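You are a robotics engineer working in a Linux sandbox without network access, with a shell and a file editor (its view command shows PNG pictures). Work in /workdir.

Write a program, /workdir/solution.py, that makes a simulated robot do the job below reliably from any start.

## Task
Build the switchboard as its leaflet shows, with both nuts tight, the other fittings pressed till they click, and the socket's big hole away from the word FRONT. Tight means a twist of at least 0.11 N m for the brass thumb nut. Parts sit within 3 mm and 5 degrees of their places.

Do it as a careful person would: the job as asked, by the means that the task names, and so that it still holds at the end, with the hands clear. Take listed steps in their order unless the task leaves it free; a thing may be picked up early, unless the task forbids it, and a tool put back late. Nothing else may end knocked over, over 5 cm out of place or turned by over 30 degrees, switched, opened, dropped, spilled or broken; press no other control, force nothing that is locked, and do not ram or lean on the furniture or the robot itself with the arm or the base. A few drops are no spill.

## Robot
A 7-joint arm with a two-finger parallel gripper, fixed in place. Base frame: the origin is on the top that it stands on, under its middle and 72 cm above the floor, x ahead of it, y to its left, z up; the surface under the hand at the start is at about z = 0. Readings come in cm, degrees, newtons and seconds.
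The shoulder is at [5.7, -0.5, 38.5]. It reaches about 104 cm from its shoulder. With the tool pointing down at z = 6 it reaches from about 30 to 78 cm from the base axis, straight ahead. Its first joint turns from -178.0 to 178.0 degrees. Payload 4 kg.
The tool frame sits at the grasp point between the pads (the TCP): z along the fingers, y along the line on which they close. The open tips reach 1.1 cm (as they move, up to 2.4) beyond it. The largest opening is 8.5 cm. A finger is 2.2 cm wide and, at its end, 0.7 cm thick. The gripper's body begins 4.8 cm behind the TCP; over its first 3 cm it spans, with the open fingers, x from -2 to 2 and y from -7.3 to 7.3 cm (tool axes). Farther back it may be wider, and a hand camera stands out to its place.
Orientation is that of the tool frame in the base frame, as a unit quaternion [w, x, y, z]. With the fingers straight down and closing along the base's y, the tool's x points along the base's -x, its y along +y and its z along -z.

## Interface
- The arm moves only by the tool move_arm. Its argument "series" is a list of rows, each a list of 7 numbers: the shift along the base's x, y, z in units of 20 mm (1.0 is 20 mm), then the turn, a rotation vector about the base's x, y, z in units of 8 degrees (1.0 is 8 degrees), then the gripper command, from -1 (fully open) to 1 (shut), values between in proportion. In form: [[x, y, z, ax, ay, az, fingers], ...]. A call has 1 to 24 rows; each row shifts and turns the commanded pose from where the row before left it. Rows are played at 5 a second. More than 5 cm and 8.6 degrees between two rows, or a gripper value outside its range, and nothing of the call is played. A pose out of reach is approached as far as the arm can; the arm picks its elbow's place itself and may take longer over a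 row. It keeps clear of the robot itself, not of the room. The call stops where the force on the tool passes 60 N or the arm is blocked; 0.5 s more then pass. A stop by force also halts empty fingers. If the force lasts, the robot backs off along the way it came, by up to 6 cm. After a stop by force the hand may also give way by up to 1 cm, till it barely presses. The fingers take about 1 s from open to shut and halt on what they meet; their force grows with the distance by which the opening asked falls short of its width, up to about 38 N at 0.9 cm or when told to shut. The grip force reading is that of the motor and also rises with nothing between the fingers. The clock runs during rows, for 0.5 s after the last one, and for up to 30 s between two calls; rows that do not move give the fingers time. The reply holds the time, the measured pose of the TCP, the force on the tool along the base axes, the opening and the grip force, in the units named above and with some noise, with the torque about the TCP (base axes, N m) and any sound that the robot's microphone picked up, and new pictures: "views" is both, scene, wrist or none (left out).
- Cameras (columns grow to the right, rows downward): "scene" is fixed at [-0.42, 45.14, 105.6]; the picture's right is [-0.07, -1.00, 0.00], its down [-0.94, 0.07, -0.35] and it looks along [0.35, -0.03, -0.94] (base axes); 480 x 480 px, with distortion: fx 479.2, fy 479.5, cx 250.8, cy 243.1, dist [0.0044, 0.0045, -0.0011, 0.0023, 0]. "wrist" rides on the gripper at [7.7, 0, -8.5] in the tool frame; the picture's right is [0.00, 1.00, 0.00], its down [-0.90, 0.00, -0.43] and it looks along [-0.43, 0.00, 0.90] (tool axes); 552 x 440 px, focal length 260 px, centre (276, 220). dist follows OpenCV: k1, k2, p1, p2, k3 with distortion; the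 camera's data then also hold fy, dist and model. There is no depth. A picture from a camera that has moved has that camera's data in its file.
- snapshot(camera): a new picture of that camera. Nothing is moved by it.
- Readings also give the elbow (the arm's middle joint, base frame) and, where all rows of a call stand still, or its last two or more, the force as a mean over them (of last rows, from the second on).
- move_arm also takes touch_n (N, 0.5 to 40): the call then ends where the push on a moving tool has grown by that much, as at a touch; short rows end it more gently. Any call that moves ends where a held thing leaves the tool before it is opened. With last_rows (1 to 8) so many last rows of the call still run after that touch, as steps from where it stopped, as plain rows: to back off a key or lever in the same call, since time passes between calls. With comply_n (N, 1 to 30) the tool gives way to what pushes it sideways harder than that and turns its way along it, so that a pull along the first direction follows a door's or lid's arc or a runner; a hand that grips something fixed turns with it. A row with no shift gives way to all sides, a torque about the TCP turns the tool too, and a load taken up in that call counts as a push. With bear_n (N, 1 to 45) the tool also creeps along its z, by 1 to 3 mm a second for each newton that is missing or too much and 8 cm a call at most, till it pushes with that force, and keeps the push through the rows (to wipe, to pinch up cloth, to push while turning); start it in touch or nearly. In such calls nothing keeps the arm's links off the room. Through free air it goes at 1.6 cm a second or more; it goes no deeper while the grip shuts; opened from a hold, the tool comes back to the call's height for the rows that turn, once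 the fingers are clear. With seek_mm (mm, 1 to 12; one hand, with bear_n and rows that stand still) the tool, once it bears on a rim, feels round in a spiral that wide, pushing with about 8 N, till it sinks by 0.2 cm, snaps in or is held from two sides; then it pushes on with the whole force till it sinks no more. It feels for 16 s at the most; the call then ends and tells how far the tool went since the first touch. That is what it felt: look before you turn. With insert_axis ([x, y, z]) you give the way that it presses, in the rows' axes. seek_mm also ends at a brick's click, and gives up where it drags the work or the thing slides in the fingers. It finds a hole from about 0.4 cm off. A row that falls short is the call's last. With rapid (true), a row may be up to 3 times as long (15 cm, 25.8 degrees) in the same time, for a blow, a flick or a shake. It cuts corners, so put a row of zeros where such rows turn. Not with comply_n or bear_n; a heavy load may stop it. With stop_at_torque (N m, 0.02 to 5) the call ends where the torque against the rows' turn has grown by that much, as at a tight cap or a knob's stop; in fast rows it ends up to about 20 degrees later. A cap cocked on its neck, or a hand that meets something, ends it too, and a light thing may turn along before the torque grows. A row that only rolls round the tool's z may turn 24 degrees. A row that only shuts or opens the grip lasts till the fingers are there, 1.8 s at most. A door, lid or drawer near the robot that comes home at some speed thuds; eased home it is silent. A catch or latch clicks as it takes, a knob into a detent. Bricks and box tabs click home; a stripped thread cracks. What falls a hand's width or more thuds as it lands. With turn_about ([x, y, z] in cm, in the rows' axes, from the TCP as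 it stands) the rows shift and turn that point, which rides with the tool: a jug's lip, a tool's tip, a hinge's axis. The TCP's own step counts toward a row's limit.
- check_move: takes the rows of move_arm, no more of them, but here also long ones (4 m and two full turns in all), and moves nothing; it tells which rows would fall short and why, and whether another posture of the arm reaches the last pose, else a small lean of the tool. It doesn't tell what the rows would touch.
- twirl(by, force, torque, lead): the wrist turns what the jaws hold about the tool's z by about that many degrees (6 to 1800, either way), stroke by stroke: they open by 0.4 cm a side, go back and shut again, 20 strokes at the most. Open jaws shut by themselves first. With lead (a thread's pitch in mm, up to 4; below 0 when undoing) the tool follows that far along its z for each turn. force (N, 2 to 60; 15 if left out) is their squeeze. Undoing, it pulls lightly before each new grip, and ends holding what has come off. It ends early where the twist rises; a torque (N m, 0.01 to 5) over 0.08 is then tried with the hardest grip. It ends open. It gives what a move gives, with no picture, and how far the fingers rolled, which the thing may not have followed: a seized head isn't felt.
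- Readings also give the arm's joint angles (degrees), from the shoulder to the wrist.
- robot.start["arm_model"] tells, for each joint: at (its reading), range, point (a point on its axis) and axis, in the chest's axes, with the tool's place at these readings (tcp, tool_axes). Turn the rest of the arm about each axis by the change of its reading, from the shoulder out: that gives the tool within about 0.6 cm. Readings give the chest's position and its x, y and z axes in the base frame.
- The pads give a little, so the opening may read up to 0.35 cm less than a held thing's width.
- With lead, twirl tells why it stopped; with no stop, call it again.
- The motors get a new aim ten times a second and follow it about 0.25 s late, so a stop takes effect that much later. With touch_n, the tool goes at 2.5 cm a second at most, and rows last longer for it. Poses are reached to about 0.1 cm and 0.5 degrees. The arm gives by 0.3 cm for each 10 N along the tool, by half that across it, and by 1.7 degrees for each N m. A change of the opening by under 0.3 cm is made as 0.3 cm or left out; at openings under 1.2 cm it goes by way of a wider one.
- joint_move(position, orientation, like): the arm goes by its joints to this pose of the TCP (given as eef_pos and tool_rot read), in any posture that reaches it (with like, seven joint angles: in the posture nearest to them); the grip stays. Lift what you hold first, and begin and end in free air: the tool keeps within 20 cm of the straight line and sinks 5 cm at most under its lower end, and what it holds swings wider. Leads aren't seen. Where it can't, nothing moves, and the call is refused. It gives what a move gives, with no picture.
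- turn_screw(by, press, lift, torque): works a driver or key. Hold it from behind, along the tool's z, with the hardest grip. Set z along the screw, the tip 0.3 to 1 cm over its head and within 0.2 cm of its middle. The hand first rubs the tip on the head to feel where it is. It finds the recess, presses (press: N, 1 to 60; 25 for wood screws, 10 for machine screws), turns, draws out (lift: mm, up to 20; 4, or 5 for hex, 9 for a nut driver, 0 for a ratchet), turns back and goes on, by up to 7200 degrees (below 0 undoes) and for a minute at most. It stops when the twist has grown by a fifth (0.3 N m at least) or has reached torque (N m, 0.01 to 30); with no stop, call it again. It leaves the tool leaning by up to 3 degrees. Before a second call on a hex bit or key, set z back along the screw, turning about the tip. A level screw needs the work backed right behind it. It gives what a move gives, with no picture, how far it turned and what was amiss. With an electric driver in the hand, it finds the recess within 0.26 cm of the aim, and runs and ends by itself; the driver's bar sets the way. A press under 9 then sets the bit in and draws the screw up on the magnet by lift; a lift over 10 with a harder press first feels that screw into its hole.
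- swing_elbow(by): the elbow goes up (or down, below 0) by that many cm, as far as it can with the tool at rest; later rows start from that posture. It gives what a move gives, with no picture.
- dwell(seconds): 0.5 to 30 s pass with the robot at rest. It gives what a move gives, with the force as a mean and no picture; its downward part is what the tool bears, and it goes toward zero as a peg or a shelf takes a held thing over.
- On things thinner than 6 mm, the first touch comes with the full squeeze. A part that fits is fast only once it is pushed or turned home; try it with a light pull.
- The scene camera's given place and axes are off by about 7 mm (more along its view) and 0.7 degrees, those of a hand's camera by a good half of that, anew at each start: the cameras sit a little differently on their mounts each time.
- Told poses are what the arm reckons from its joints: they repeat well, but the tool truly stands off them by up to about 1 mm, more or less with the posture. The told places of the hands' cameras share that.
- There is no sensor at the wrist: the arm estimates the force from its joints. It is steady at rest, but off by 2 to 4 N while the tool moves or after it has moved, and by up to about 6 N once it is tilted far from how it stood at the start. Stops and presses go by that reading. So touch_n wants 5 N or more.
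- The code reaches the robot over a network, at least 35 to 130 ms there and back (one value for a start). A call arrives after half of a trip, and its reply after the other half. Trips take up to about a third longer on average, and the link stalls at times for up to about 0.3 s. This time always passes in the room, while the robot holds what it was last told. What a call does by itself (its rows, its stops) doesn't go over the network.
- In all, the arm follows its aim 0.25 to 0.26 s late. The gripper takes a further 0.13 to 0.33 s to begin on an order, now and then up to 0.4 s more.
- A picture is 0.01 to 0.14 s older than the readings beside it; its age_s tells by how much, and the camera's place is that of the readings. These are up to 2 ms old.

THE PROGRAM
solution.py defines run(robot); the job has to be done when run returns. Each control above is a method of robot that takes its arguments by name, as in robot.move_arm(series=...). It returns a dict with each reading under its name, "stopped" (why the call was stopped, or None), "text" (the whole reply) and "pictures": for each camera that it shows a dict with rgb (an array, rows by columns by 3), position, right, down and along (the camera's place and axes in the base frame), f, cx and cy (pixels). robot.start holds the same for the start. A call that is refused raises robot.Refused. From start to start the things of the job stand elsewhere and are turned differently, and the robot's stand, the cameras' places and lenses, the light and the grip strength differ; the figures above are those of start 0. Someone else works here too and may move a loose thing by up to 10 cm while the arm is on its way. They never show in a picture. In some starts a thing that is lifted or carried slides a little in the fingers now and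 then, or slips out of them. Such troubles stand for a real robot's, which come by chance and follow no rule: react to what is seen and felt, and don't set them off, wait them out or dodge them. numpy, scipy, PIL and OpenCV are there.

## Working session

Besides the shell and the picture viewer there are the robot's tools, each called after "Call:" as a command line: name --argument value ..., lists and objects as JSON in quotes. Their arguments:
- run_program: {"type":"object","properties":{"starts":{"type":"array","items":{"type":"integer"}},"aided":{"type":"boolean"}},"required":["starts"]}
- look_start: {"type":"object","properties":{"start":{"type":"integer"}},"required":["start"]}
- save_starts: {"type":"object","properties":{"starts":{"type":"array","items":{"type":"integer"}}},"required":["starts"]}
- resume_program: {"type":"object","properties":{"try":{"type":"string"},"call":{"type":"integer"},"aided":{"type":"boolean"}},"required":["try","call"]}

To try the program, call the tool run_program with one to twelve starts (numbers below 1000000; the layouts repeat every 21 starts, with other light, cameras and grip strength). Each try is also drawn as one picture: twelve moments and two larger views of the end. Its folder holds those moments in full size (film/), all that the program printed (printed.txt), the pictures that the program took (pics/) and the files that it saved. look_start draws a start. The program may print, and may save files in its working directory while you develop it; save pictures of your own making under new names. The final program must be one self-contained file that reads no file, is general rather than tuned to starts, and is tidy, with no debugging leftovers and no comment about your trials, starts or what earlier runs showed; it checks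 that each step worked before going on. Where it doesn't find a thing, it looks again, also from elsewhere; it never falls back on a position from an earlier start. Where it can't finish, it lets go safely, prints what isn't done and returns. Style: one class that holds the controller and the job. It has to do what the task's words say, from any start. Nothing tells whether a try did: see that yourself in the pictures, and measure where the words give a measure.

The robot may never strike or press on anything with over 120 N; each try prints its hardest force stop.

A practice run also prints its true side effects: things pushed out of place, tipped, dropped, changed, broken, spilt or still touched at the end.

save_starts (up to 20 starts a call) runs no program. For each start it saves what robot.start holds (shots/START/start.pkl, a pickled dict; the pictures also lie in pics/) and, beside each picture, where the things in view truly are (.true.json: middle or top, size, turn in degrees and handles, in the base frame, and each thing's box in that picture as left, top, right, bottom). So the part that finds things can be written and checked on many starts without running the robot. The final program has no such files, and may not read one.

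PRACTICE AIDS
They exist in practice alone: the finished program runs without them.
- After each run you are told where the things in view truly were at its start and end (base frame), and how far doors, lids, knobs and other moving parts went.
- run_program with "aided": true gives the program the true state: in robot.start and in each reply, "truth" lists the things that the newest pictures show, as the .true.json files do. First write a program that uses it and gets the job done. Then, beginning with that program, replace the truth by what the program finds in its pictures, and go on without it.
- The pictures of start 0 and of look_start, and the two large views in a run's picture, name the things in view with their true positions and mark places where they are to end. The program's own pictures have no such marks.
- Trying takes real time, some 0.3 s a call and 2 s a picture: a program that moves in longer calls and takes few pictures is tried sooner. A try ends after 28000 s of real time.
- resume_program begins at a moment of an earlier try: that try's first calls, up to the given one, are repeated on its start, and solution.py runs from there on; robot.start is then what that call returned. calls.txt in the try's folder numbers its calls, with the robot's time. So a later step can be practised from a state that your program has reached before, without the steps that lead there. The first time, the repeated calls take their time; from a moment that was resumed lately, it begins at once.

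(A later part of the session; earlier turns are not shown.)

```bash
cd /workdir; grep -v "^    " runs/019_start0/trace.txt | sed -n 1,200p | grep -v "plan_grasp\|travel" | cut -c1-190 | sed -n '1,28p;44,125p'
```

```text
#10 t27 calibrate([8], (5, 4, 3, 2)) -> None [0.14 0.09 0.7 ] [-0.17  0.42  0.49]
#15 t45 follow_assembly([2]) -> True base[29.54 35.43  3.7 ] y91.6 up1.00 ag0.76 tr1.04
#15 t45 calibrate([10], (4, 3, 2, 2)) -> None [0.09 0.1  0.68] [-0.12  0.5   0.51]
#15 t45 take_stock([8], [ 6.    0.   38.48], 95) -> None 
===== ('terminal', 0) t=45.3
#17 t64 recognise() -> terminal[27.   70.38  0.75] y105.1 up1.00 ag0.77 tr1.33 
  #19 move_ {'touch_n': 10} z2.89 F[0.0, 0.7, 2.7] w7.05 
#21 t71 take() -> True w5.4 [-0.18  0.    2.9 ] rot[ 7.97 -0.   -0.  ]
#23 t74 measure_hold(pic) -> True [-0.27 -0.11  2.84] rot[11.6 -0.1 -0. ] terminal[29.53 35.56  9.06] y-88.0 up1.00 ag0.77 tr1.33
#23 t74 follow_assembly([1]) -> True base[29.54 35.4   3.7 ] y-88.4 up1.00 ag0.75 tr1.04
#24 t76 measure_hold(pic) -> True [-0.32 -0.13  2.85] rot[11.87 -0.13 -0.  ] terminal[29.53 35.47  8.97] y-88.0 up1.00 ag0.77 tr1.33
#24 t76 follow_assembly([1]) -> True base[29.53 35.43  3.7 ] y-88.4 up1.00 ag0.83 tr1.04
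  #26 move_ {'touch_n': 10} z5.58 F[-0.5, 1.1, 0.6] w5.4 
#28 t82 settle(P[29.26 35.28  5.55][-11.  -6. -63.]) -> None err[-0.01  0.02  0.02][-0.06 -0.11 -0.07]
  #29 move_ {'touch_n': 7} z4.75 F[-0.5, -0.1, 2.5] w5.4 stopped in row 5: the force on the tool changed by as much as was asked; 's line, as far along as the tool got
#29 t84 insert() -> True left[-0.05 -0.01  0.25]
  #30 move_ {'touch_n': 20} z4.45 F[0.1, 2.1, 2.0] w5.4 heard: snap | stopped in row 9: the force on the tool changed by as much as was asked; 's line, as far along as the tool got
#31 t88 push(20, 1.5467493129471273) -> P[29.2  35.27  4.45][-11.  -6. -63.] 
#33 t90 press_home() -> True 
#33 t90 complete(terminal, 0) -> None 
===== ('grid', 0) t=90.4
#35 t94 recognise() -> grid[20.1  32.38  0.4 ] y-90.3 up1.00 ag0.85 tr1.40 
  #37 move_ {'touch_n': 10} z2.5 F[-2.2, -0.4, 2.1] w4.21 
#39 t100 take() -> True w2.57 [-0.1  -2.35  2.54] rot[ 0. -0. -0.]
#41 t103 measure_hold(pic) -> True [-0.11 -2.44  2.55] rot[ 0.01  0.27 -0.  ] grid[29.62 35.54  9.03] y-88.8 up1.00 ag0.85 tr1.40
#41 t103 follow_assembly([1]) -> True base[29.54 35.39  3.7 ] y-88.4 up1.00 ag0.74 tr1.04
#43 t106 settle(P[29.73 32.96 10.31][ -0.   0. -53.]) -> None err[ 0.04 -0.01 -0.04][ 0.04 -0.1   0.07]
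  #44 move_ {'touch_n': 7} z8.12 F[-0.6, 1.8, 4.3] w2.57 
  #64 twirl {} z8.86 F[-0.7, 1.8, 2.1] w2.97 fingers rolled: 373.0 | strokes: 5 | stopped: the twist at the wrist rose to the torque asked for
#66 t330 tighten(P[29.61 48.08  9.71][  7.  12. -28.]) -> True 
#66 t330 complete(nut, -12.4) -> None 
===== ('nut', 12.4) t=329.5
#68 t333 recognise() -> nut[35.94 64.93  0.45] y0.1 up1.00 ag0.60 tr1.20 
  #70 move_ {'touch_n': 10} z2.64 F[0.1, 0.4, 1.8] w3.65 
#73 t342 take() -> False w3.67 
#75 t344 take_stock([1], [35.94 64.93  0.45], 14) -> None 
#75 t344 recognise() -> None 
#79 t351 follow_assembly([2]) -> True base[29.54 35.47  3.7 ] y-88.3 up1.00 ag0.66 tr1.04 grid[29.6  35.54  6.  ] y-88.2 up1.00 ag0.85 tr1.40
#79 t351 take_stock([2], [35.94 64.93  0.  ], 24) -> None 
#79 t351 search(nut) -> None 
#81 t356 recognise() -> nut[29.94 59.56  0.45] y1.0 up1.00 ag0.68 tr1.25 
  #83 move_ {'touch_n': 10} z2.54 F[-0.8, 0.3, 2.0] w3.67 
#85 t364 take() -> True w1.92 [0.02 0.   2.56] rot[ 0. -0. -0.]
#87 t368 measure_hold(pic) -> True [-0.02 -0.07  2.53] rot[ 1.4 -0.  -0. ] nut[29.85 23.12  9.04] y-148.3 up1.00 ag0.68 tr1.25
#87 t368 follow_assembly([1]) -> True base[29.56 35.41  3.7 ] y-88.4 up1.00 ag0.62 tr1.04 grid[29.62 35.48  6.  ] y-88.3 up1.00 ag0.81 tr1.40
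#89 t371 settle(P[29.91 22.93 10.28][ -0.  -1. -12.]) -> None err[-0.03 -0.03  0.05][ 0.11 -0.11 -0.06]
  #90 move_ {'touch_n': 7} z9.43 F[-0.8, 1.5, 5.8] w1.92 
#90 t373 insert() -> True left[-0.01 -0.01  0.05]
#92 t376 settle(P[29.9  23.    9.53][  0.   0. -12.]) -> None err[-0.    0.01  0.09][ 0.03 -0.11  0.05]
  #93 twirl {} z9.36 F[-2.2, 1.5, 0.5] w2.97 fingers rolled: 940.0 | strokes: 6
  #94 twirl {} z9.17 F[1.5, 1.4, 2.0] w2.97 fingers rolled: 900.0 | strokes: 6
  #95 twirl {} z9.03 F[-0.4, 0.2, 1.4] w2.97 fingers rolled: 336.0 | strokes: 4 | stopped: the twist at the wrist rose to the torque asked for
#97 t555 tighten(P[29.91 22.93  9.38][ -0.  -1. -12.]) -> True 
#97 t555 complete(nut, 12.4) -> None 
===== ('rocker', -9.4) t=555.0
#99 t561 recognise() -> rocker[38.13 12.59  1.13] y100.2 up0.05 ag0.70 tr1.27 
  #101 move_ {'touch_n': 10} z2.49 F[0.3, -0.5, 0.7] w6.05 
#103 t568 take() -> True w4.48 [ 1.84 -0.    3.69] rot[-40.51  -0.    -0.  ]
#103 t568 plan_set_down(-9.4) -> P[ 7.31 65.    3.91][ 42.  15. -70.] 
  #106 move_ {'touch_n': 7} z4.11 F[-2.3, 0.5, 3.8] w4.48 stopped in row 7: the force on the tool changed by as much as was asked; 's line, as far along as the tool got
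#110 t584 recognise() -> rocker[ 5.89 65.15  1.91] y0.0 up1.00 ag0.73 tr1.30 
  #112 move_ {'touch_n': 10} z4.7 F[1.5, 0.0, 1.7] w6.08 
#114 t592 take() -> True w4.48 [0.22 0.   4.7 ] rot[-0. -0. -0.]
#116 t597 measure_hold(pic) -> True [ 0.29 -0.01  4.81] rot[-0.67  0.02 -0.  ] rocker[29.36 44.89 11.28] y-88.6 up1.00 ag0.73 tr1.30
#116 t597 follow_assembly([1]) -> True base[29.52 35.46  3.7 ] y-88.6 up1.00 ag0.63 tr1.04 grid[29.57 35.5   6.  ] y-88.4 up1.00 ag0.80 tr1.40
#118 t600 settle(P[29.32 44.66 11.57][-0.  1. 29.]) -> None err[-0.03 -0.   -0.07][ 0.02  0.03 -0.15]
  #119 move_ {'touch_n': 7} z8.97 F[0.5, -1.6, 6.1] w4.48 
#119 t603 insert() -> True left[ 0.03 -0.07 -0.05]
  #120 move_ {'touch_n': 20} z8.84 F[0.4, -1.2, 3.5] w4.48 heard: snap | stopped in row 7: the force on the tool changed by as much as was asked; 's line, as far along as the tool got
#121 t606 push(20, 1.2549792835471518) -> P[29.33 44.52  8.84][-0.  0. 29.] 
#123 t609 press_home() -> True 
#123 t609 complete(rocker, -9.4) -> None 
===== ('rocker', -7.050000000000001) t=608.7
#125 t613 recognise() -> rocker[21.53 56.8   1.13] y88.5 up0.05 ag0.84 tr1.41 
  #127 move_ {'touch_n': 10} z2.72 F[-0.3, -1.0, 2.2] w6.08 
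#129 t620 take() -> True w4.48 [-2.89  0.    2.63] rot[54.17 -0.   -0.  ]
#129 t620 plan_set_down(-7.050000000000001) -> P[ 7.45 64.47  3.59][70. 10. 98.] 
  #133 move_ {'touch_n': 7} z3.8 F[-1.4, -1.6, 8.0] w4.48 
#137 t639 recognise() -> rocker[ 6.06 65.24  1.91] y-20.0 up1.00 ag0.76 tr1.33 
  #139 move_ {'touch_n': 10} z4.67 F[-1.8, 1.0, 2.9] w6.08 
#141 t646 take() -> True w4.48 [ 0.31 -0.    4.72] rot[-0.  0. -0.]
#143 t651 measure_hold(pic) -> True [0.27 0.   4.67] rot[ 1.37 -0.02 -0.  ] rocker[29.44 42.6  11.5 ] y-88.5 up1.00 ag0.76 tr1.33
#143 t651 follow_assembly([1]) -> True base[29.53 35.44  3.7 ] y-88.7 up1.00 ag0.63 tr1.04 grid[29.58 35.48  6.  ] y-88.4 up1.00 ag0.78 tr1.40
#145 t654 settle(P[29.39 42.15 11.41][ 1. -1. 31.]) -> None err[-0.02  0.06  0.01][-0.15 -0.12 -0.11]
  #146 move_ {'touch_n': 7} z9.02 F[-2.1, -0.6, 2.9] w4.48 stopped in row 11: the force on the tool changed by as much as was asked; 's line, as far along as the tool got
#146 t657 insert() -> True left[-0.04  0.    0.16]
  #147 move_ {'touch_n': 20} z8.9 F[1.5, 0.9, 4.1] w4.48 heard: snap | stopped in row 8: the force on the tool changed by as much as was asked; 's line, as far along as the tool got
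#148 t660 push(20, 1.462016757868809) -> P[29.4  42.15  8.9 ][ 1. -1. 31.] 
#150 t664 press_home() -> True 
#150 t664 complete(rocker, -7.050000000000001) -> None 
===== ('rocker', -4.7) t=663.5
#152 t669 recognise() -> rocker[52.69 77.37  1.13] y122.8 up0.05 ag0.75 tr1.31 
  #154 move_ {'touch_n': 10} z2.53 F[-0.4, -0.3, 2.0] w5.29 
#156 t677 take() -> True w3.89 [-0.37  1.85  1.71] rot[  0.  -57.3  -0. ]
#156 t677 plan_set_down(-4.7) -> P[22.37 62.03  2.65][-22. -36. -36.] 
  #159 move_ {'touch_n': 7} z2.68 F[-0.6, -0.4, 2.0] w3.89 
#163 t690 recognise() -> rocker[22.8  62.91  1.13] y140.0 up0.05 ag0.76 tr1.35 
  #165 move_ {'touch_n': 10} z2.87 F[1.2, 0.4, 2.6] w6.08 
#167 t697 take() -> True w4.48 [-2.76  0.    2.74] rot[54.17 -0.   -0.  ]
#167 t697 plan_set_down(-4.7) -> P[ 7.59 64.42  3.5 ][70. 10. 98.] 
  #170 move_ {'touch_n': 7} z3.69 F[-0.4, -0.8, 5.9] w4.48 
#174 t712 recognise() -> rocker[ 5.94 65.21  1.91] y-19.7 up1.00 ag0.81 tr1.40 
  #176 move_ {'touch_n': 10} z4.67 F[0.0, 1.2, 3.6] w6.08 
#178 t719 take() -> True w4.48 [0.26 0.   4.71] rot[-0.  0. -0.]
#180 t724 measure_hold(pic) -> True [ 0.23 -0.03  4.62] rot[ 1.52 -0.04 -0.  ] rocker[29.42 40.3  11.57] y-88.8 up1.00 ag0.81 tr1.40
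#180 t724 follow_assembly([1]) -> True base[29.53 35.43  3.7 ] y-88.7 up1.00 ag0.59 tr1.04 grid[29.57 35.48  6.  ] y-88.5 up1.00 ag0.78 tr1.40
#182 t727 settle(P[29.48 39.83 11.36][ 1. -1. 33.]) -> None err[0.01 0.03 0.04][-0.14 -0.14  0.3 ]
  #183 move_ {'touch_n': 7} z10.87 F[-0.4, 0.0, 3.1] w4.48 stopped in row 4: the force on the tool changed by as much as was asked; 's line, as far along as the tool got
  #184 move_ {'seek_mm': 3} z9.05 F[1.8, 2.5, 3.5] w4.48 the tool went since the first touch: [0.1, -0.13, 0.03] | stopped in row 3: it sank and bears again, or is held from two sides; the c
#184 t738 insert() -> True left[ 0.08 -0.07  0.24]
```

```bash
cd /workdir && t(){ grep -v "^    " runs/$1/trace.txt | sed "s/stopped in row \([0-9]*\): the force on the tool changed.*/T\1/"; }; t 019_start0 | sed -n "/===== ('regu/,\$p" | cut -c1-170 | head -32; echo; t 019_start1 | sed -n "/===== ('nut', 12/,\$p" | cut -c1-330 | head -14;  echo; t 019_start7 | sed -n "/===== ('rocker', -4/,\$p" | cut -c1-330 | head -24; echo; t 019_start12 | sed -n "/===== ('rocker', -9/,\$p" | cut -c1-330 | head -14
```

```text
===== ('regulator', -1.175) t=744.4
#188 t744 plan_grasp() -> grasp[ 83.  50.   5.  -0.  -0. -32.] fin1 p0 sk0 w4.5 c3 
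#190 t748 travel() -> None P[12.31 49.43 11.61][ -0.  -0. -32.] q[ 89  46  10  96 -12  38 -22]
#190 t748 recognise() -> regulator[12.41 49.67  2.35] y-129.4 up1.00 ag0.63 tr1.20 
#190 t748 plan_grasp() -> grasp[ 83.  50.   5.  -0.  -0. -32.] fin1 p0 sk0 w4.5 c1 
  #192 move_ {'touch_n': 10} z4.57 F[2.1, 1.6, 1.5] w6.08 
#194 t755 take() -> True w4.48 [0.27 0.   4.61] rot[ 0. -0. -0.]
  #196 move_ {} z17.18 F[-0.7, 0.1, 0.4] w1.57 heard: thud | stopped in row 8: the held thing left the tool; the commanded pose is now the measured one
!! #196 t757 travel: the regulator slipped out of the fingers
  #197 move_ {'touch_n': 25} z23.21 F[-0.6, 0.2, 2.8] w0.0 
#199 t764 travel() -> None P[22.45 37.09 19.45][-0.  0. -6.] q[ 71  30   7 112  -6  39   0]
#201 t766 travel() -> None P[12.91 40.11 19.49][-0. -0. 10.] q[ 80  30   0 112   0  38  10]
#201 t766 follow_assembly([2]) -> True base[29.52 35.42  3.7 ] y-88.7 up1.00 ag0.63 tr1.04 grid[29.61 35.49  6.  ] y-88.4 up1.00 ag0.71 tr1.40
#201 t766 take_stock([2], [19.63 45.78  0.  ], 24) -> None 
#203 t770 travel() -> None P[21.21 40.41 19.54][ 0. -0. 21.] q[ 69  32  -1 107   1  41  20]
#205 t772 travel() -> None P[ 7.38 42.8  19.46][-0. -0.  2.] q[ 88  32   0 108   0  40   2]
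#205 t772 follow_assembly([2]) -> True base[29.58 35.47  3.7 ] y-88.7 up1.00 ag0.60 tr1.04 grid[29.64 35.44  6.  ] y-88.6 up1.00 ag0.73 tr1.40
#205 t772 take_stock([2], [14.33 49.3   0.  ], 24) -> None 
#207 t776 travel() -> None P[36.92 29.96 19.55][ 0.  0. 16.] q[ 49  32   7 107  -6  42  22]
#209 t779 travel() -> None P[25.49 38.04 19.5 ][ 0.  0. -3.] q[ 69  32   8 108  -7  41   4]
#209 t779 follow_assembly([2]) -> True base[29.55 35.4   3.7 ] y-88.6 up1.00 ag0.67 tr1.04 grid[29.61 35.48  6.  ] y-88.5 up1.00 ag0.74 tr1.40
#209 t779 take_stock([2], [35.1  40.66  0.  ], 24) -> None 
#211 t784 travel() -> None P[20.08 22.54 19.49][  0.   0. -88.] q[ 75  18  21 137 -14  27 -72]
#213 t789 travel() -> None P[11.3  28.51 17.43][ -16.   12. -127.] q[  92   30   -6  125   29   41 -152]
#213 t789 follow_assembly([2]) -> True base[29.51 35.38  3.7 ] y-88.5 up1.00 ag0.65 tr1.04 grid[29.58 35.51  6.  ] y-88.5 up1.00 ag0.76 tr1.40
#213 t789 take_stock([2], [20.94 22.49  0.  ], 24) -> None 
#215 t792 travel() -> None P[ 3.32 31.45 19.53][  -0.    0. -125.] q[  78   24  -22  127   17   32 -142]
#218 t800 travel() -> None P[ 3.79 26.09 19.48][ 0. -0. 85.] q[ 42  45 -80 135  60  53  17]
#218 t800 follow_assembly([2]) -> True base[29.58 35.35  3.7 ] y-88.6 up1.00 ag0.52 tr1.04 grid[29.58 35.52  6.  ] y-88.5 up1.00 ag0.65 tr1.40
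#218 t800 take_stock([2], [ 2.98 26.83  0.  ], 24) -> None 
#220 t806 travel() -> None P[32.65 67.54 17.41][ 17. -10.  59.] q[ 43  76 -66  48  51  67  37]
#222 t809 travel() -> None P[16.84 70.25 17.35][  3. -19.  10.] q[ 58  65 -53  67  58  52 -23]

===== ('nut', 12.4) t=309.1
#65 t313 travel() -> None P[36.74 32.63 26.5 ][  0.   0. -47.] q[ 52  27   8  99  -4  54 -42]
#67 t316 travel() -> None P[27.24 38.11 19.52][  0.   0. -31.] q[ 60  33  -1 105   1  42 -32]
#67 t316 follow_assembly([2]) -> True base[31.07 30.16  3.7 ] y-87.7 up1.00 ag0.71 tr1.18 grid[31.09 30.23  6.  ] y-87.8 up1.00 ag0.84 tr1.48
#67 t316 take_stock([2], [39.24 37.35  0.  ], 24) -> None 
#69 t319 travel() -> None P[22.36 39.58 19.49][-0. -0. -8.] q[ 61  32  -9 107   8  41 -15]
#71 t322 travel() -> None P[12.72 42.31 19.53][ 0. -0.  9.] q[ 68  33 -18 107  14  42  -4]
#71 t322 follow_assembly([2]) -> True base[31.04 30.18  3.7 ] y-87.7 up1.00 ag0.70 tr1.18 grid[31.09 30.23  6.  ] y-87.7 up1.00 ag0.90 tr1.48
#71 t322 take_stock([2], [19.51 48.14  0.  ], 24) -> None 
#73 t327 travel() -> None P[21.92 20.15 19.52][ -0.   0. -82.] q[ 64  17  15 138  -9  26 -71]
#75 t331 travel() -> None P[14.06 27.35 17.36][ -17.   11. -122.] q[  90   29   -2  128   30   38 -148]
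#75 t331 follow_assembly([2]) -> True base[31.02 30.14  3.7 ] y-87.7 up1.00 ag0.73 tr1.18 grid[31.04 30.25  6.  ] y-87.7 up1.00 ag0.80 tr1.48
#75 t331 take_stock([2], [23.24 20.78  0.  ], 24) -> None 
#75 t331 search(nut) -> None 

===== ('rocker', -4.7) t=680.9
#167 t681 plan_grasp() -> grasp[ -28.   22.    3.  -45.   22. -116.] fin0 p50 sk-12 w4.5 c143 
  #168 check would fall short: row 21, 22 (row 21: the arm would meet the robot's body; short by 0.8 cm and 0.0 degrees; another posture of the arm reaches the last pose)
  #170 joint {} z35.97 F[-1.4, -1.4, 0.2] w6.89 
#170 t687 unwind(P[ 10.56 -21.01   7.02][ -40.   30. -127.]) -> None 
  #171 check would fall short: row 21, 22 (row 21: the arm would meet the robot's body; short by 1.1 cm and 0.0 degrees; another posture of the arm reaches the last pose)
!! #171 t687 travel: a pose is out of reach
  #172 move_ {'touch_n': 25} z41.98 F[-1.3, -1.6, 0.9] w6.89 
#172 t690 plan_grasp() -> grasp[ -28.   22.    3.  -45.   22. -116.] fin0 p50 sk-12 w4.5 c142 
  #173 check would fall short: row 21, 22 (row 21: the arm would meet the robot's body; short by 1.0 cm and 0.0 degrees; another posture of the arm reaches the last pose)
  #174 check would fall short: row 21, 22 (row 21: the arm would meet the robot's body; short by 1.0 cm and 0.0 degrees; another posture of the arm reaches the last pose)
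  #175 check would fall short: row 21, 22 (row 21: the arm would meet the robot's body; short by 1.0 cm and 0.0 degrees; another posture of the arm reaches the last pose)
  #177 joint {} z36.05 F[-1.9, -1.0, 1.3] w6.89 
#177 t693 unwind(P[ 10.56 -21.01   7.02][ -40.   30. -127.]) -> None 
  #178 check would fall short: row 21, 22 (row 21: the arm would meet the robot's body; short by 1.2 cm and 0.0 degrees; another posture of the arm reaches the last pose)
  #179 check would fall short: row 21, 22 (row 21: the arm would meet the robot's body; short by 1.2 cm and 0.0 degrees; another posture of the arm reaches the last pose)
  #180 check would fall short: row 21, 22 (row 21: the arm would meet the robot's body; short by 1.2 cm and 0.0 degrees; another posture of the arm reaches the last pose)
!! #180 t693 travel: a pose is out of reach
  #181 move_ {'touch_n': 25} z42.04 F[-1.6, -0.7, -0.5] w6.89 
#181 t697 plan_grasp() -> grasp[ -28.   22.    3.  -45.   22. -116.] fin0 p50 sk-12 w4.5 c142 
  #182 check would fall short: row 21, 22 (row 21: the arm would meet the robot's body; short by 1.2 cm and 0.0 degrees; another posture of the arm reaches the last pose)
  #183 check would fall short: row 21, 22 (row 21: the arm would meet the robot's body; short by 1.2 cm and 0.0 degrees; another posture of the arm reaches the last pose)
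  #184 check would fall short: row 21, 22 (row 21: the arm would meet the robot's body; short by 1.2 cm and 0.0 degrees; another posture of the arm reaches the last pose)
  #186 joint {} z35.95 F[-0.6, -1.8, 2.4] w6.89 

===== ('rocker', -9.4) t=546.4
#98 t546 plan_grasp() -> grasp[-30.  37.   3.   2.  -2. 141.] fin0 p0 sk0 w3.7 c206 
#100 t552 travel() -> None P[ 38.95 -17.71   9.63][  2.  -2. 141.] q[   4   51   51  124  -72   42 -151]
#100 t552 recognise() -> rocker[ 39.45 -17.55   1.13] y21.8 up0.05 ag0.77 tr1.34 
#100 t552 plan_grasp() -> grasp[-30.  37.   3.   2.  -2. 142.] fin0 p0 sk0 w3.7 c205 
  #102 move_ {'touch_n': 10} z2.63 F[-2.0, -0.2, 1.6] w5.24 
#104 t558 take() -> True w3.87 [-0.01 -1.85  1.51] rot[-0.  57.3  0. ]
#104 t558 plan_set_down(-9.4) -> P[ 11.15 -29.42   2.64][  1.  -3. 111.] 
#106 t563 travel() -> None P[ 11.03 -29.37   5.09][  1.  -3. 112.] q[ -42   63   57  139  -98   50 -153]
  #107 move_ {'touch_n': 7} z2.61 F[-1.7, 1.0, 1.4] w3.87 
#109 t568 plan_grasp() -> grasp[-75.  40.   3.  -4.  15.  15.] fin0 p-16 sk0 w4.5 c120 
#111 t575 travel() -> None P[ 12.86 -32.42   9.5 ][-4. 16. 14.] q[ -77   45   -4  113 -169  -38 -175]
#111 t575 recognise() -> rocker[ 11.01 -29.39   1.13] y-59.8 up0.05 ag0.80 tr1.38 
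#111 t575 plan_grasp() -> grasp[-75.  39.   3.  -4.  15.  15.] fin0 p-16 sk0 w4.5 c115 
```

```bash
cd /workdir && t(){ grep -v "^    " runs/$1/trace.txt | sed "s/stopped in row \([0-9]*\): the force on the tool changed.*/T\1/"; }; grep -m1 -A22 take_stock runs/019_start1/trace.txt | grep "hint\|nut"; t 019_start1 | sed -n "/search(nut/,\$p" | cut -c1-230 | head -8; t 019_start12 | tail -n 14 | head -7 | cut -c1-230; t 019_start7 | grep -B4 "slipped" | cut -c1-200;  python3 - <<'E'
import pickle
L=pickle.load(open('runs/019_start1/calls.pkl','rb'))
print([o for n,k,o in L if n=='check_move'][0]); print([o['text'] for n,k,o in L if n=='check_move' and 'every' not in o['text']][0])
print([(i+1,o['joint angles']) for i,(n,k,o) in enumerate(L) if n!='check_move'][-12:])
E
for s in 0 1 7 12; do grep -h "travel()" runs/019_start$s/trace.txt | sed 's/.*\]\(\[.*\]\) q/\1/' | tr -d '[]' | awk '{if ($8>60||$8<-60||$6>40||$6<-40) printf "%s,%s,%s:q3=%s q5=%s q6=%s q7=%s | ",$1,$2,$3,$6,$8,$9,$10}'; echo; done
```

```text
    nut[18.95 47.83  0.45] y0.1 up1.00 ag0.52 tr0.86
    hint charger[  5.26 -32.26   1.13] y32.2 up0.05 ag0.19 tr0.49
    hint rocker[48.18 17.2   1.91] y86.3 up1.00 ag0.32 tr0.49
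    hint charger[  5.43 -32.6    1.13] y-134.2 up0.05 ag0.21 tr0.48
    hint rocker[ 22.34 -42.73   1.91] y89.8 up1.00 ag0.32 tr0.43
    hint knob[28.51 -1.53  0.75] y2.1 up1.00 ag0.33 tr0.40
    hint terminal[ 40.67 -46.97   0.75] y88.0 up1.00 ag0.34 tr0.19
#75 t331 search(nut) -> None 
#75 t331 plan_grasp() -> grasp[59. 27.  3.  0. 24. -0.] fin0 p-24 sk0 w2.1 c112 
  #76 check would fall short: row 16, 17 (row 16: the arm would meet the robot's body; short by 2.7 cm and 0.0 degrees; no clear posture reaches the last pose from here)
  #78 move_ {'touch_n': 25} z42.06 F[0.6, 0.1, 0.5] w3.64 
#78 t342 plan_grasp() -> grasp[59. 27.  3.  0. 24. -0.] fin0 p-24 sk0 w2.1 c109 
  #79 check would fall short: row 21, 22 (row 21: the arm would meet the robot's body; short by 2.8 cm and 0.0 degrees; no clear posture reaches the last pose from here)
  #80 check would fall short: row 21, 22 (row 21: the arm would meet the robot's body; short by 2.8 cm and 0.0 degrees; no clear posture reaches the last pose from here)
  #81 check would fall short: row 21, 22 (row 21: the arm would meet the robot's body; short by 2.8 cm and 0.0 degrees; no clear posture reaches the last pose from here)
  #122 move_ {} z38.98 F[-2.6, 2.5, 0.7] w4.49 out of reach, approached as far as the arm can: row 2 (row 2: joint 5, 7 at its end (1 is at the shoulder); short by 3.1 cm and 5.0 degrees)
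  #123 move_ {'touch_n': 25} z42.03 F[-3.0, -1.1, -1.2] w4.49 
#123 t592 plan_set_down(-9.4) -> P[  6.68 -38.82   3.46][-70. -14. -79.] 
  #124 check would fall short: row 2, 3, 4, 5, 6, 7, 8, 9, 10, 11, 12, 13, 14, 15, 16, 17, 18, 19, 20, 21, 22 (row 2: joint 5, 7 at its end (1 is at the shoulder); short by 0.5 cm and 4.0 degrees; another posture of the arm reache
  #125 check would fall short: row 2, 3, 4, 5, 6, 7, 8, 9, 10, 11, 12, 13, 14, 15, 16, 17, 18, 19, 20, 21, 22 (row 2: joint 5, 7 at its end (1 is at the shoulder); short by 0.5 cm and 4.0 degrees; another posture of the arm reache
  #126 check would fall short: row 2, 3, 4, 5, 6, 7, 8, 9, 10, 11, 12, 13, 14, 15, 16, 17, 18, 19, 20, 21, 22 (row 2: joint 5, 7 at its end (1 is at the shoulder); short by 0.5 cm and 4.0 degrees; another posture of the arm reache
  #127 move_ {} z42.0 F[-2.1, 2.0, -1.5] w4.49 out of reach, approached as far as the arm can: row 2 (row 2: joint 5, 7 at its end (1 is at the shoulder); short by 2.9 cm and 5.0 degrees)
  #125 move_ {'touch_n': 10} z2.59 F[-1.7, 0.6, 3.5] w6.09 
#127 t604 take() -> True w4.49 [-2.25 -0.    3.4 ] rot[46.35  0.   -0.  ]
#127 t604 plan_set_down(-7.050000000000001) -> P[38.71 -9.98  3.82][ 53.  12. 103.] 
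  #129 move_ {} z16.37 F[-0.6, 0.3, 1.7] w2.75 stopped in row 7: the held thing left the tool; the commanded pose is now the measured one
!! #129 t606 travel: the rocker slipped out of the fingers
{'stopped': None, 'text': 'every row is in reach', 'every row is in reach': '', 'truth': [{'name': 'switchboard base', 'centre': [31.2, 30.1, 3.7], 'size': [32.0, 8.4, 7.4], 'yaw': -88.0, 'tilt': 0, 'foot_top_z': [0.0, 7.4]}, {'name': 'grid frame', 'centre': [18.8, 30.1, 0.4], 'size': [28.0, 5.5, 0.8], 'yaw': -99.0, 'tilt': 0, 'foot_top_z': [0.0, 0.8]}, {'name': 'terminal block', 'centre': [35.2, 50.9, 0.8], 'size': [5.4, 2.2, 1.5], 'yaw': -46.0, 'tilt': 0, 'foot_top_z': [0.0, 1.5]}, {'name': 'brass thumb nut', 'centre': [19.1, 47.8, 0.5], 'size': [2.1, 2.1, 0.9], 'yaw': 103.0, 'tilt': 0, 'foot_top_z': [0.0, 0.9]}, {'name': 'brass thumb nut', 'centre': [13.4, 12.1, 0.5], 'size': [2.1, 2.1, 0.9], 'yaw': -64.0, 'tilt': 0, 'foot_top_z': [0.0, 0.9]}, {'name': 'rocker module', 'centre': [14.1, 62.2, 1.1], 'size': [2.3, 4.5, 3.9], 'yaw': 131.0, 'tilt': 87, 'foot_top_z': [-0.1, 2.4]}, {'name': 'rocker module', 'centre': [26.2, 50.7, 1.1], 'size': [2.3, 4.5, 3.9], 'yaw': -45.0, 'tilt': 87, 'foot_top_z': [-0.1, 2.4]}, {'name': 'rocker module', 'centre': [23.5, 6.4, 1.1], 'size': [2.3, 4.5, 3.9], 'yaw': 26.0, 'tilt': 87, 'foot_top_z': [-0.1, 2.4]}, {'name': 'fan regulator module', 'centre': [44.6, 68.6, 2.3], 'size': [4.6, 4.5, 4.6], 'yaw': 3.0, 'tilt': 0, 'foot_top_z': [0.0, 4.7]}, {'name': 'red indicator module', 'centre': [44.3, 10.2, 1.1], 'size': [2.3, 4.5, 3.8], 'yaw': 114.0, 'tilt': 87, 'foot_top_z': [-0.1, 2.4]}, {'name': 'socket module', 'centre': [28.2, 60.4, 1.8], 'size': [4.6, 4.5, 3.6], 'yaw': -177.0, 'tilt': 0, 'foot_top_z': [0.0, 3.6]}, {'name': 'black charger module', 'centre':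 [17.1, 71.0, 1.1], 'size': [2.3, 4.5, 3.6], 'yaw': -7.0, 'tilt': 87, 'foot_top_z': [-0.1, 2.4]}, {'name': 'cover plate', 'centre': [40.8, 30.0, 0.7], 'size': [28.6, 5.8, 1.3], 'yaw': -90.0, 'tilt': 0, 'foot_top_z': [0.0, 1.3]}, {'name': 'regulator knob', 'centre': [31.4, 77.4, 0.8], 'size': [2.8, 2.8, 1.5], 'yaw': -52.0, 'tilt': 0, 'foot_top_z': [0.0, 1.5]}], 'pictures': {}}
would fall short: row 16, 17 (row 16: the arm would meet the robot's body; short by 2.7 cm and 0.0 degrees; no clear posture reaches the last pose from here)
[(67, [59.9, 32.7, -1.1, 105.4, 1.0, 42.0, -31.5]), (69, [61.0, 32.5, -9.3, 106.9, 7.8, 41.3, -14.7]), (71, [68.2, 33.4, -17.8, 106.7, 14.2, 41.9, -3.7]), (73, [64.1, 16.7, 15.2, 138.0, -9.2, 26.2, -71.2]), (75, [90.5, 28.9, -1.7, 128.0, 29.7, 37.8, -147.9]), (77, [60.2, 26.0, -37.5, 87.4, 16.4, 72.0, -14.6]), (78, [60.2, 23.6, -38.1, 79.2, 14.6, 81.9, -12.8]), (82, [60.4, 25.9, -37.1, 87.5, 16.2, 72.0, -14.6]), (83, [60.3, 23.5, -37.7, 79.3, 14.4, 81.8, -12.6]), (87, [60.6, 25.8, -36.7, 87.6, 16.0, 71.9, -14.4]), (88, [60.6, 23.4, -37.4, 79.4, 14.2, 81.8, -12.6]), (90, [56.7, 27.1, -33.1, 101.5, 17.4, 56.8, -16.3])]
0.,-0.,27.:q3=-54 q5=58 q6=44 q7=-29 | 7.,14.,-28.:q3=-51 q5=39 q6=75 q7=-54 | -29.,30.,-135.:q3=44 q5=-12 q6=53 q7=-120 | -0.,0.,29.57:q3=93 q5=42 q6=22 q7= | -3.,16.,12.76:q3=32 q5=88 q6=10 q7= | 70.,10.,98.:q3=-60 q5=-4 q6=60 q7=114 | -0.,0.,30.56:q3=98 q5=40 q6=23 q7= | -23.,-36.,-37.104:q3=104 q5=-18 q6=-41 q7= | -13.,8.,56.82:q3=32 q5=81 q6=52 q7= | 71.,10.,98.:q3=-56 q5=-10 q6=60 q7=117 | 0.,-0.,85.:q3=-80 q5=60 q6=53 q7=17 | 17.,-10.,59.:q3=-66 q5=51 q6=67 q7=37 | 3.,-19.,10.:q3=-53 q5=58 q6=52 q7=-23 | -9.,-18.,-26.:q3=-29 q5=61 q6=31 q7=-78 | -0.,-20.,-1.:q3=-48 q5=58 q6=50 q7=-35 | 17.,-10.,59.:q3=-68 q5=56 q6=58 q7=24 |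 16.,-12.,53.-30:q3=113 q5=31 q6=2 q7= | 0.,-0.,28.:q3=-62 q5=40 q6=64 q7=-9 | -0.,0.,-62.-15:q3=94 q5=57 q6=-76 q7= | 17.,10.,119.-38:q3=142 q5=50 q6=154 q7= | -13.,16.,-141.:q3=48 q5=-15 q6=36 q7=-117 | 0.,0.,51.:q3=72 q5=46 q6=68 q7=-16 | -0.,-0.,0.164:q3=104 q5=80 q6=-52 q7= | 
-0.,-0.,-151.:q3=49 q5=-50 q6=40 q7=-101 | 
-0.,-0.,41.-68:q3=134 q5=26 q6=-11 q7= | -2.,-8.,-10.-40:q3=43 q5=62 q6=-23 q7= | -6.,-5.,-51.-39:q3=130 q5=10 q6=-82 q7= | -0.,-0.,-57.-36:q3=139 q5=4 q6=-88 q7= | -0.,-0.,-57.-36:q3=139 q5=4 q6=-90 q7= | 6.,4.,-56.-46:q3=138 q5=9 q6=-87 q7= | 5.,6.,-38.-74:q3=120 q5=30 q6=-68 q7= | 2.,16.,-8.-99:q3=140 q5=20 q6=-51 q7= | -1.,16.,3.-59:q3=86 q5=68 q6=-28 q7= | -0.,0.,-87.-52:q3=138 q5=13 q6=-34 q7= | -16.,1.,88.-48:q3=126 q5=14 q6=85 q7= | 70.,-14.,79.-109:q3=133 q5=-20 q6=105 q7= | -0.,0.,36.-31:q3=110 q5=33 q6=47 q7= | -31.,12.,68.-2:q3=76 q5=56 q6=54 q7= | 2.,2.,47.-19:q3=132 q5=3 q6=55 q7= | 53.,11.,102.-99:q3=129 q5=3 q6=77 q7= | 0.,-0.,56.-30:q3=125 q5=22 q6=24 q7= | 0.,-0.,38.-51:q3=114 q5=31 q6=22 q7= | -0.,0.,-0.-36:q3=102 q5=55 q6=2 q7= | 
-0.,-0.,-156.:q3=64 q5=-68 q6=37 q7=-79 | -0.,-0.,-147.-13:q3=139 q5=39 q6=-94 q7= | -12.,16.,-143.:q3=60 q5=-27 q6=40 q7=-104 | 1.,16.,-3.-48:q3=136 q5=22 q6=20 q7= | 2.,16.,-7.-15:q3=125 q5=33 q6=6 q7= | 2.,-2.,141.:q3=51 q5=-72 q6=42 q7=-151 | 1.,-3.,112.:q3=57 q5=-98 q6=50 q7=-153 | -4.,16.,14.:q3=-4 q5=-169 q6=-38 q7=-175 | 
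```

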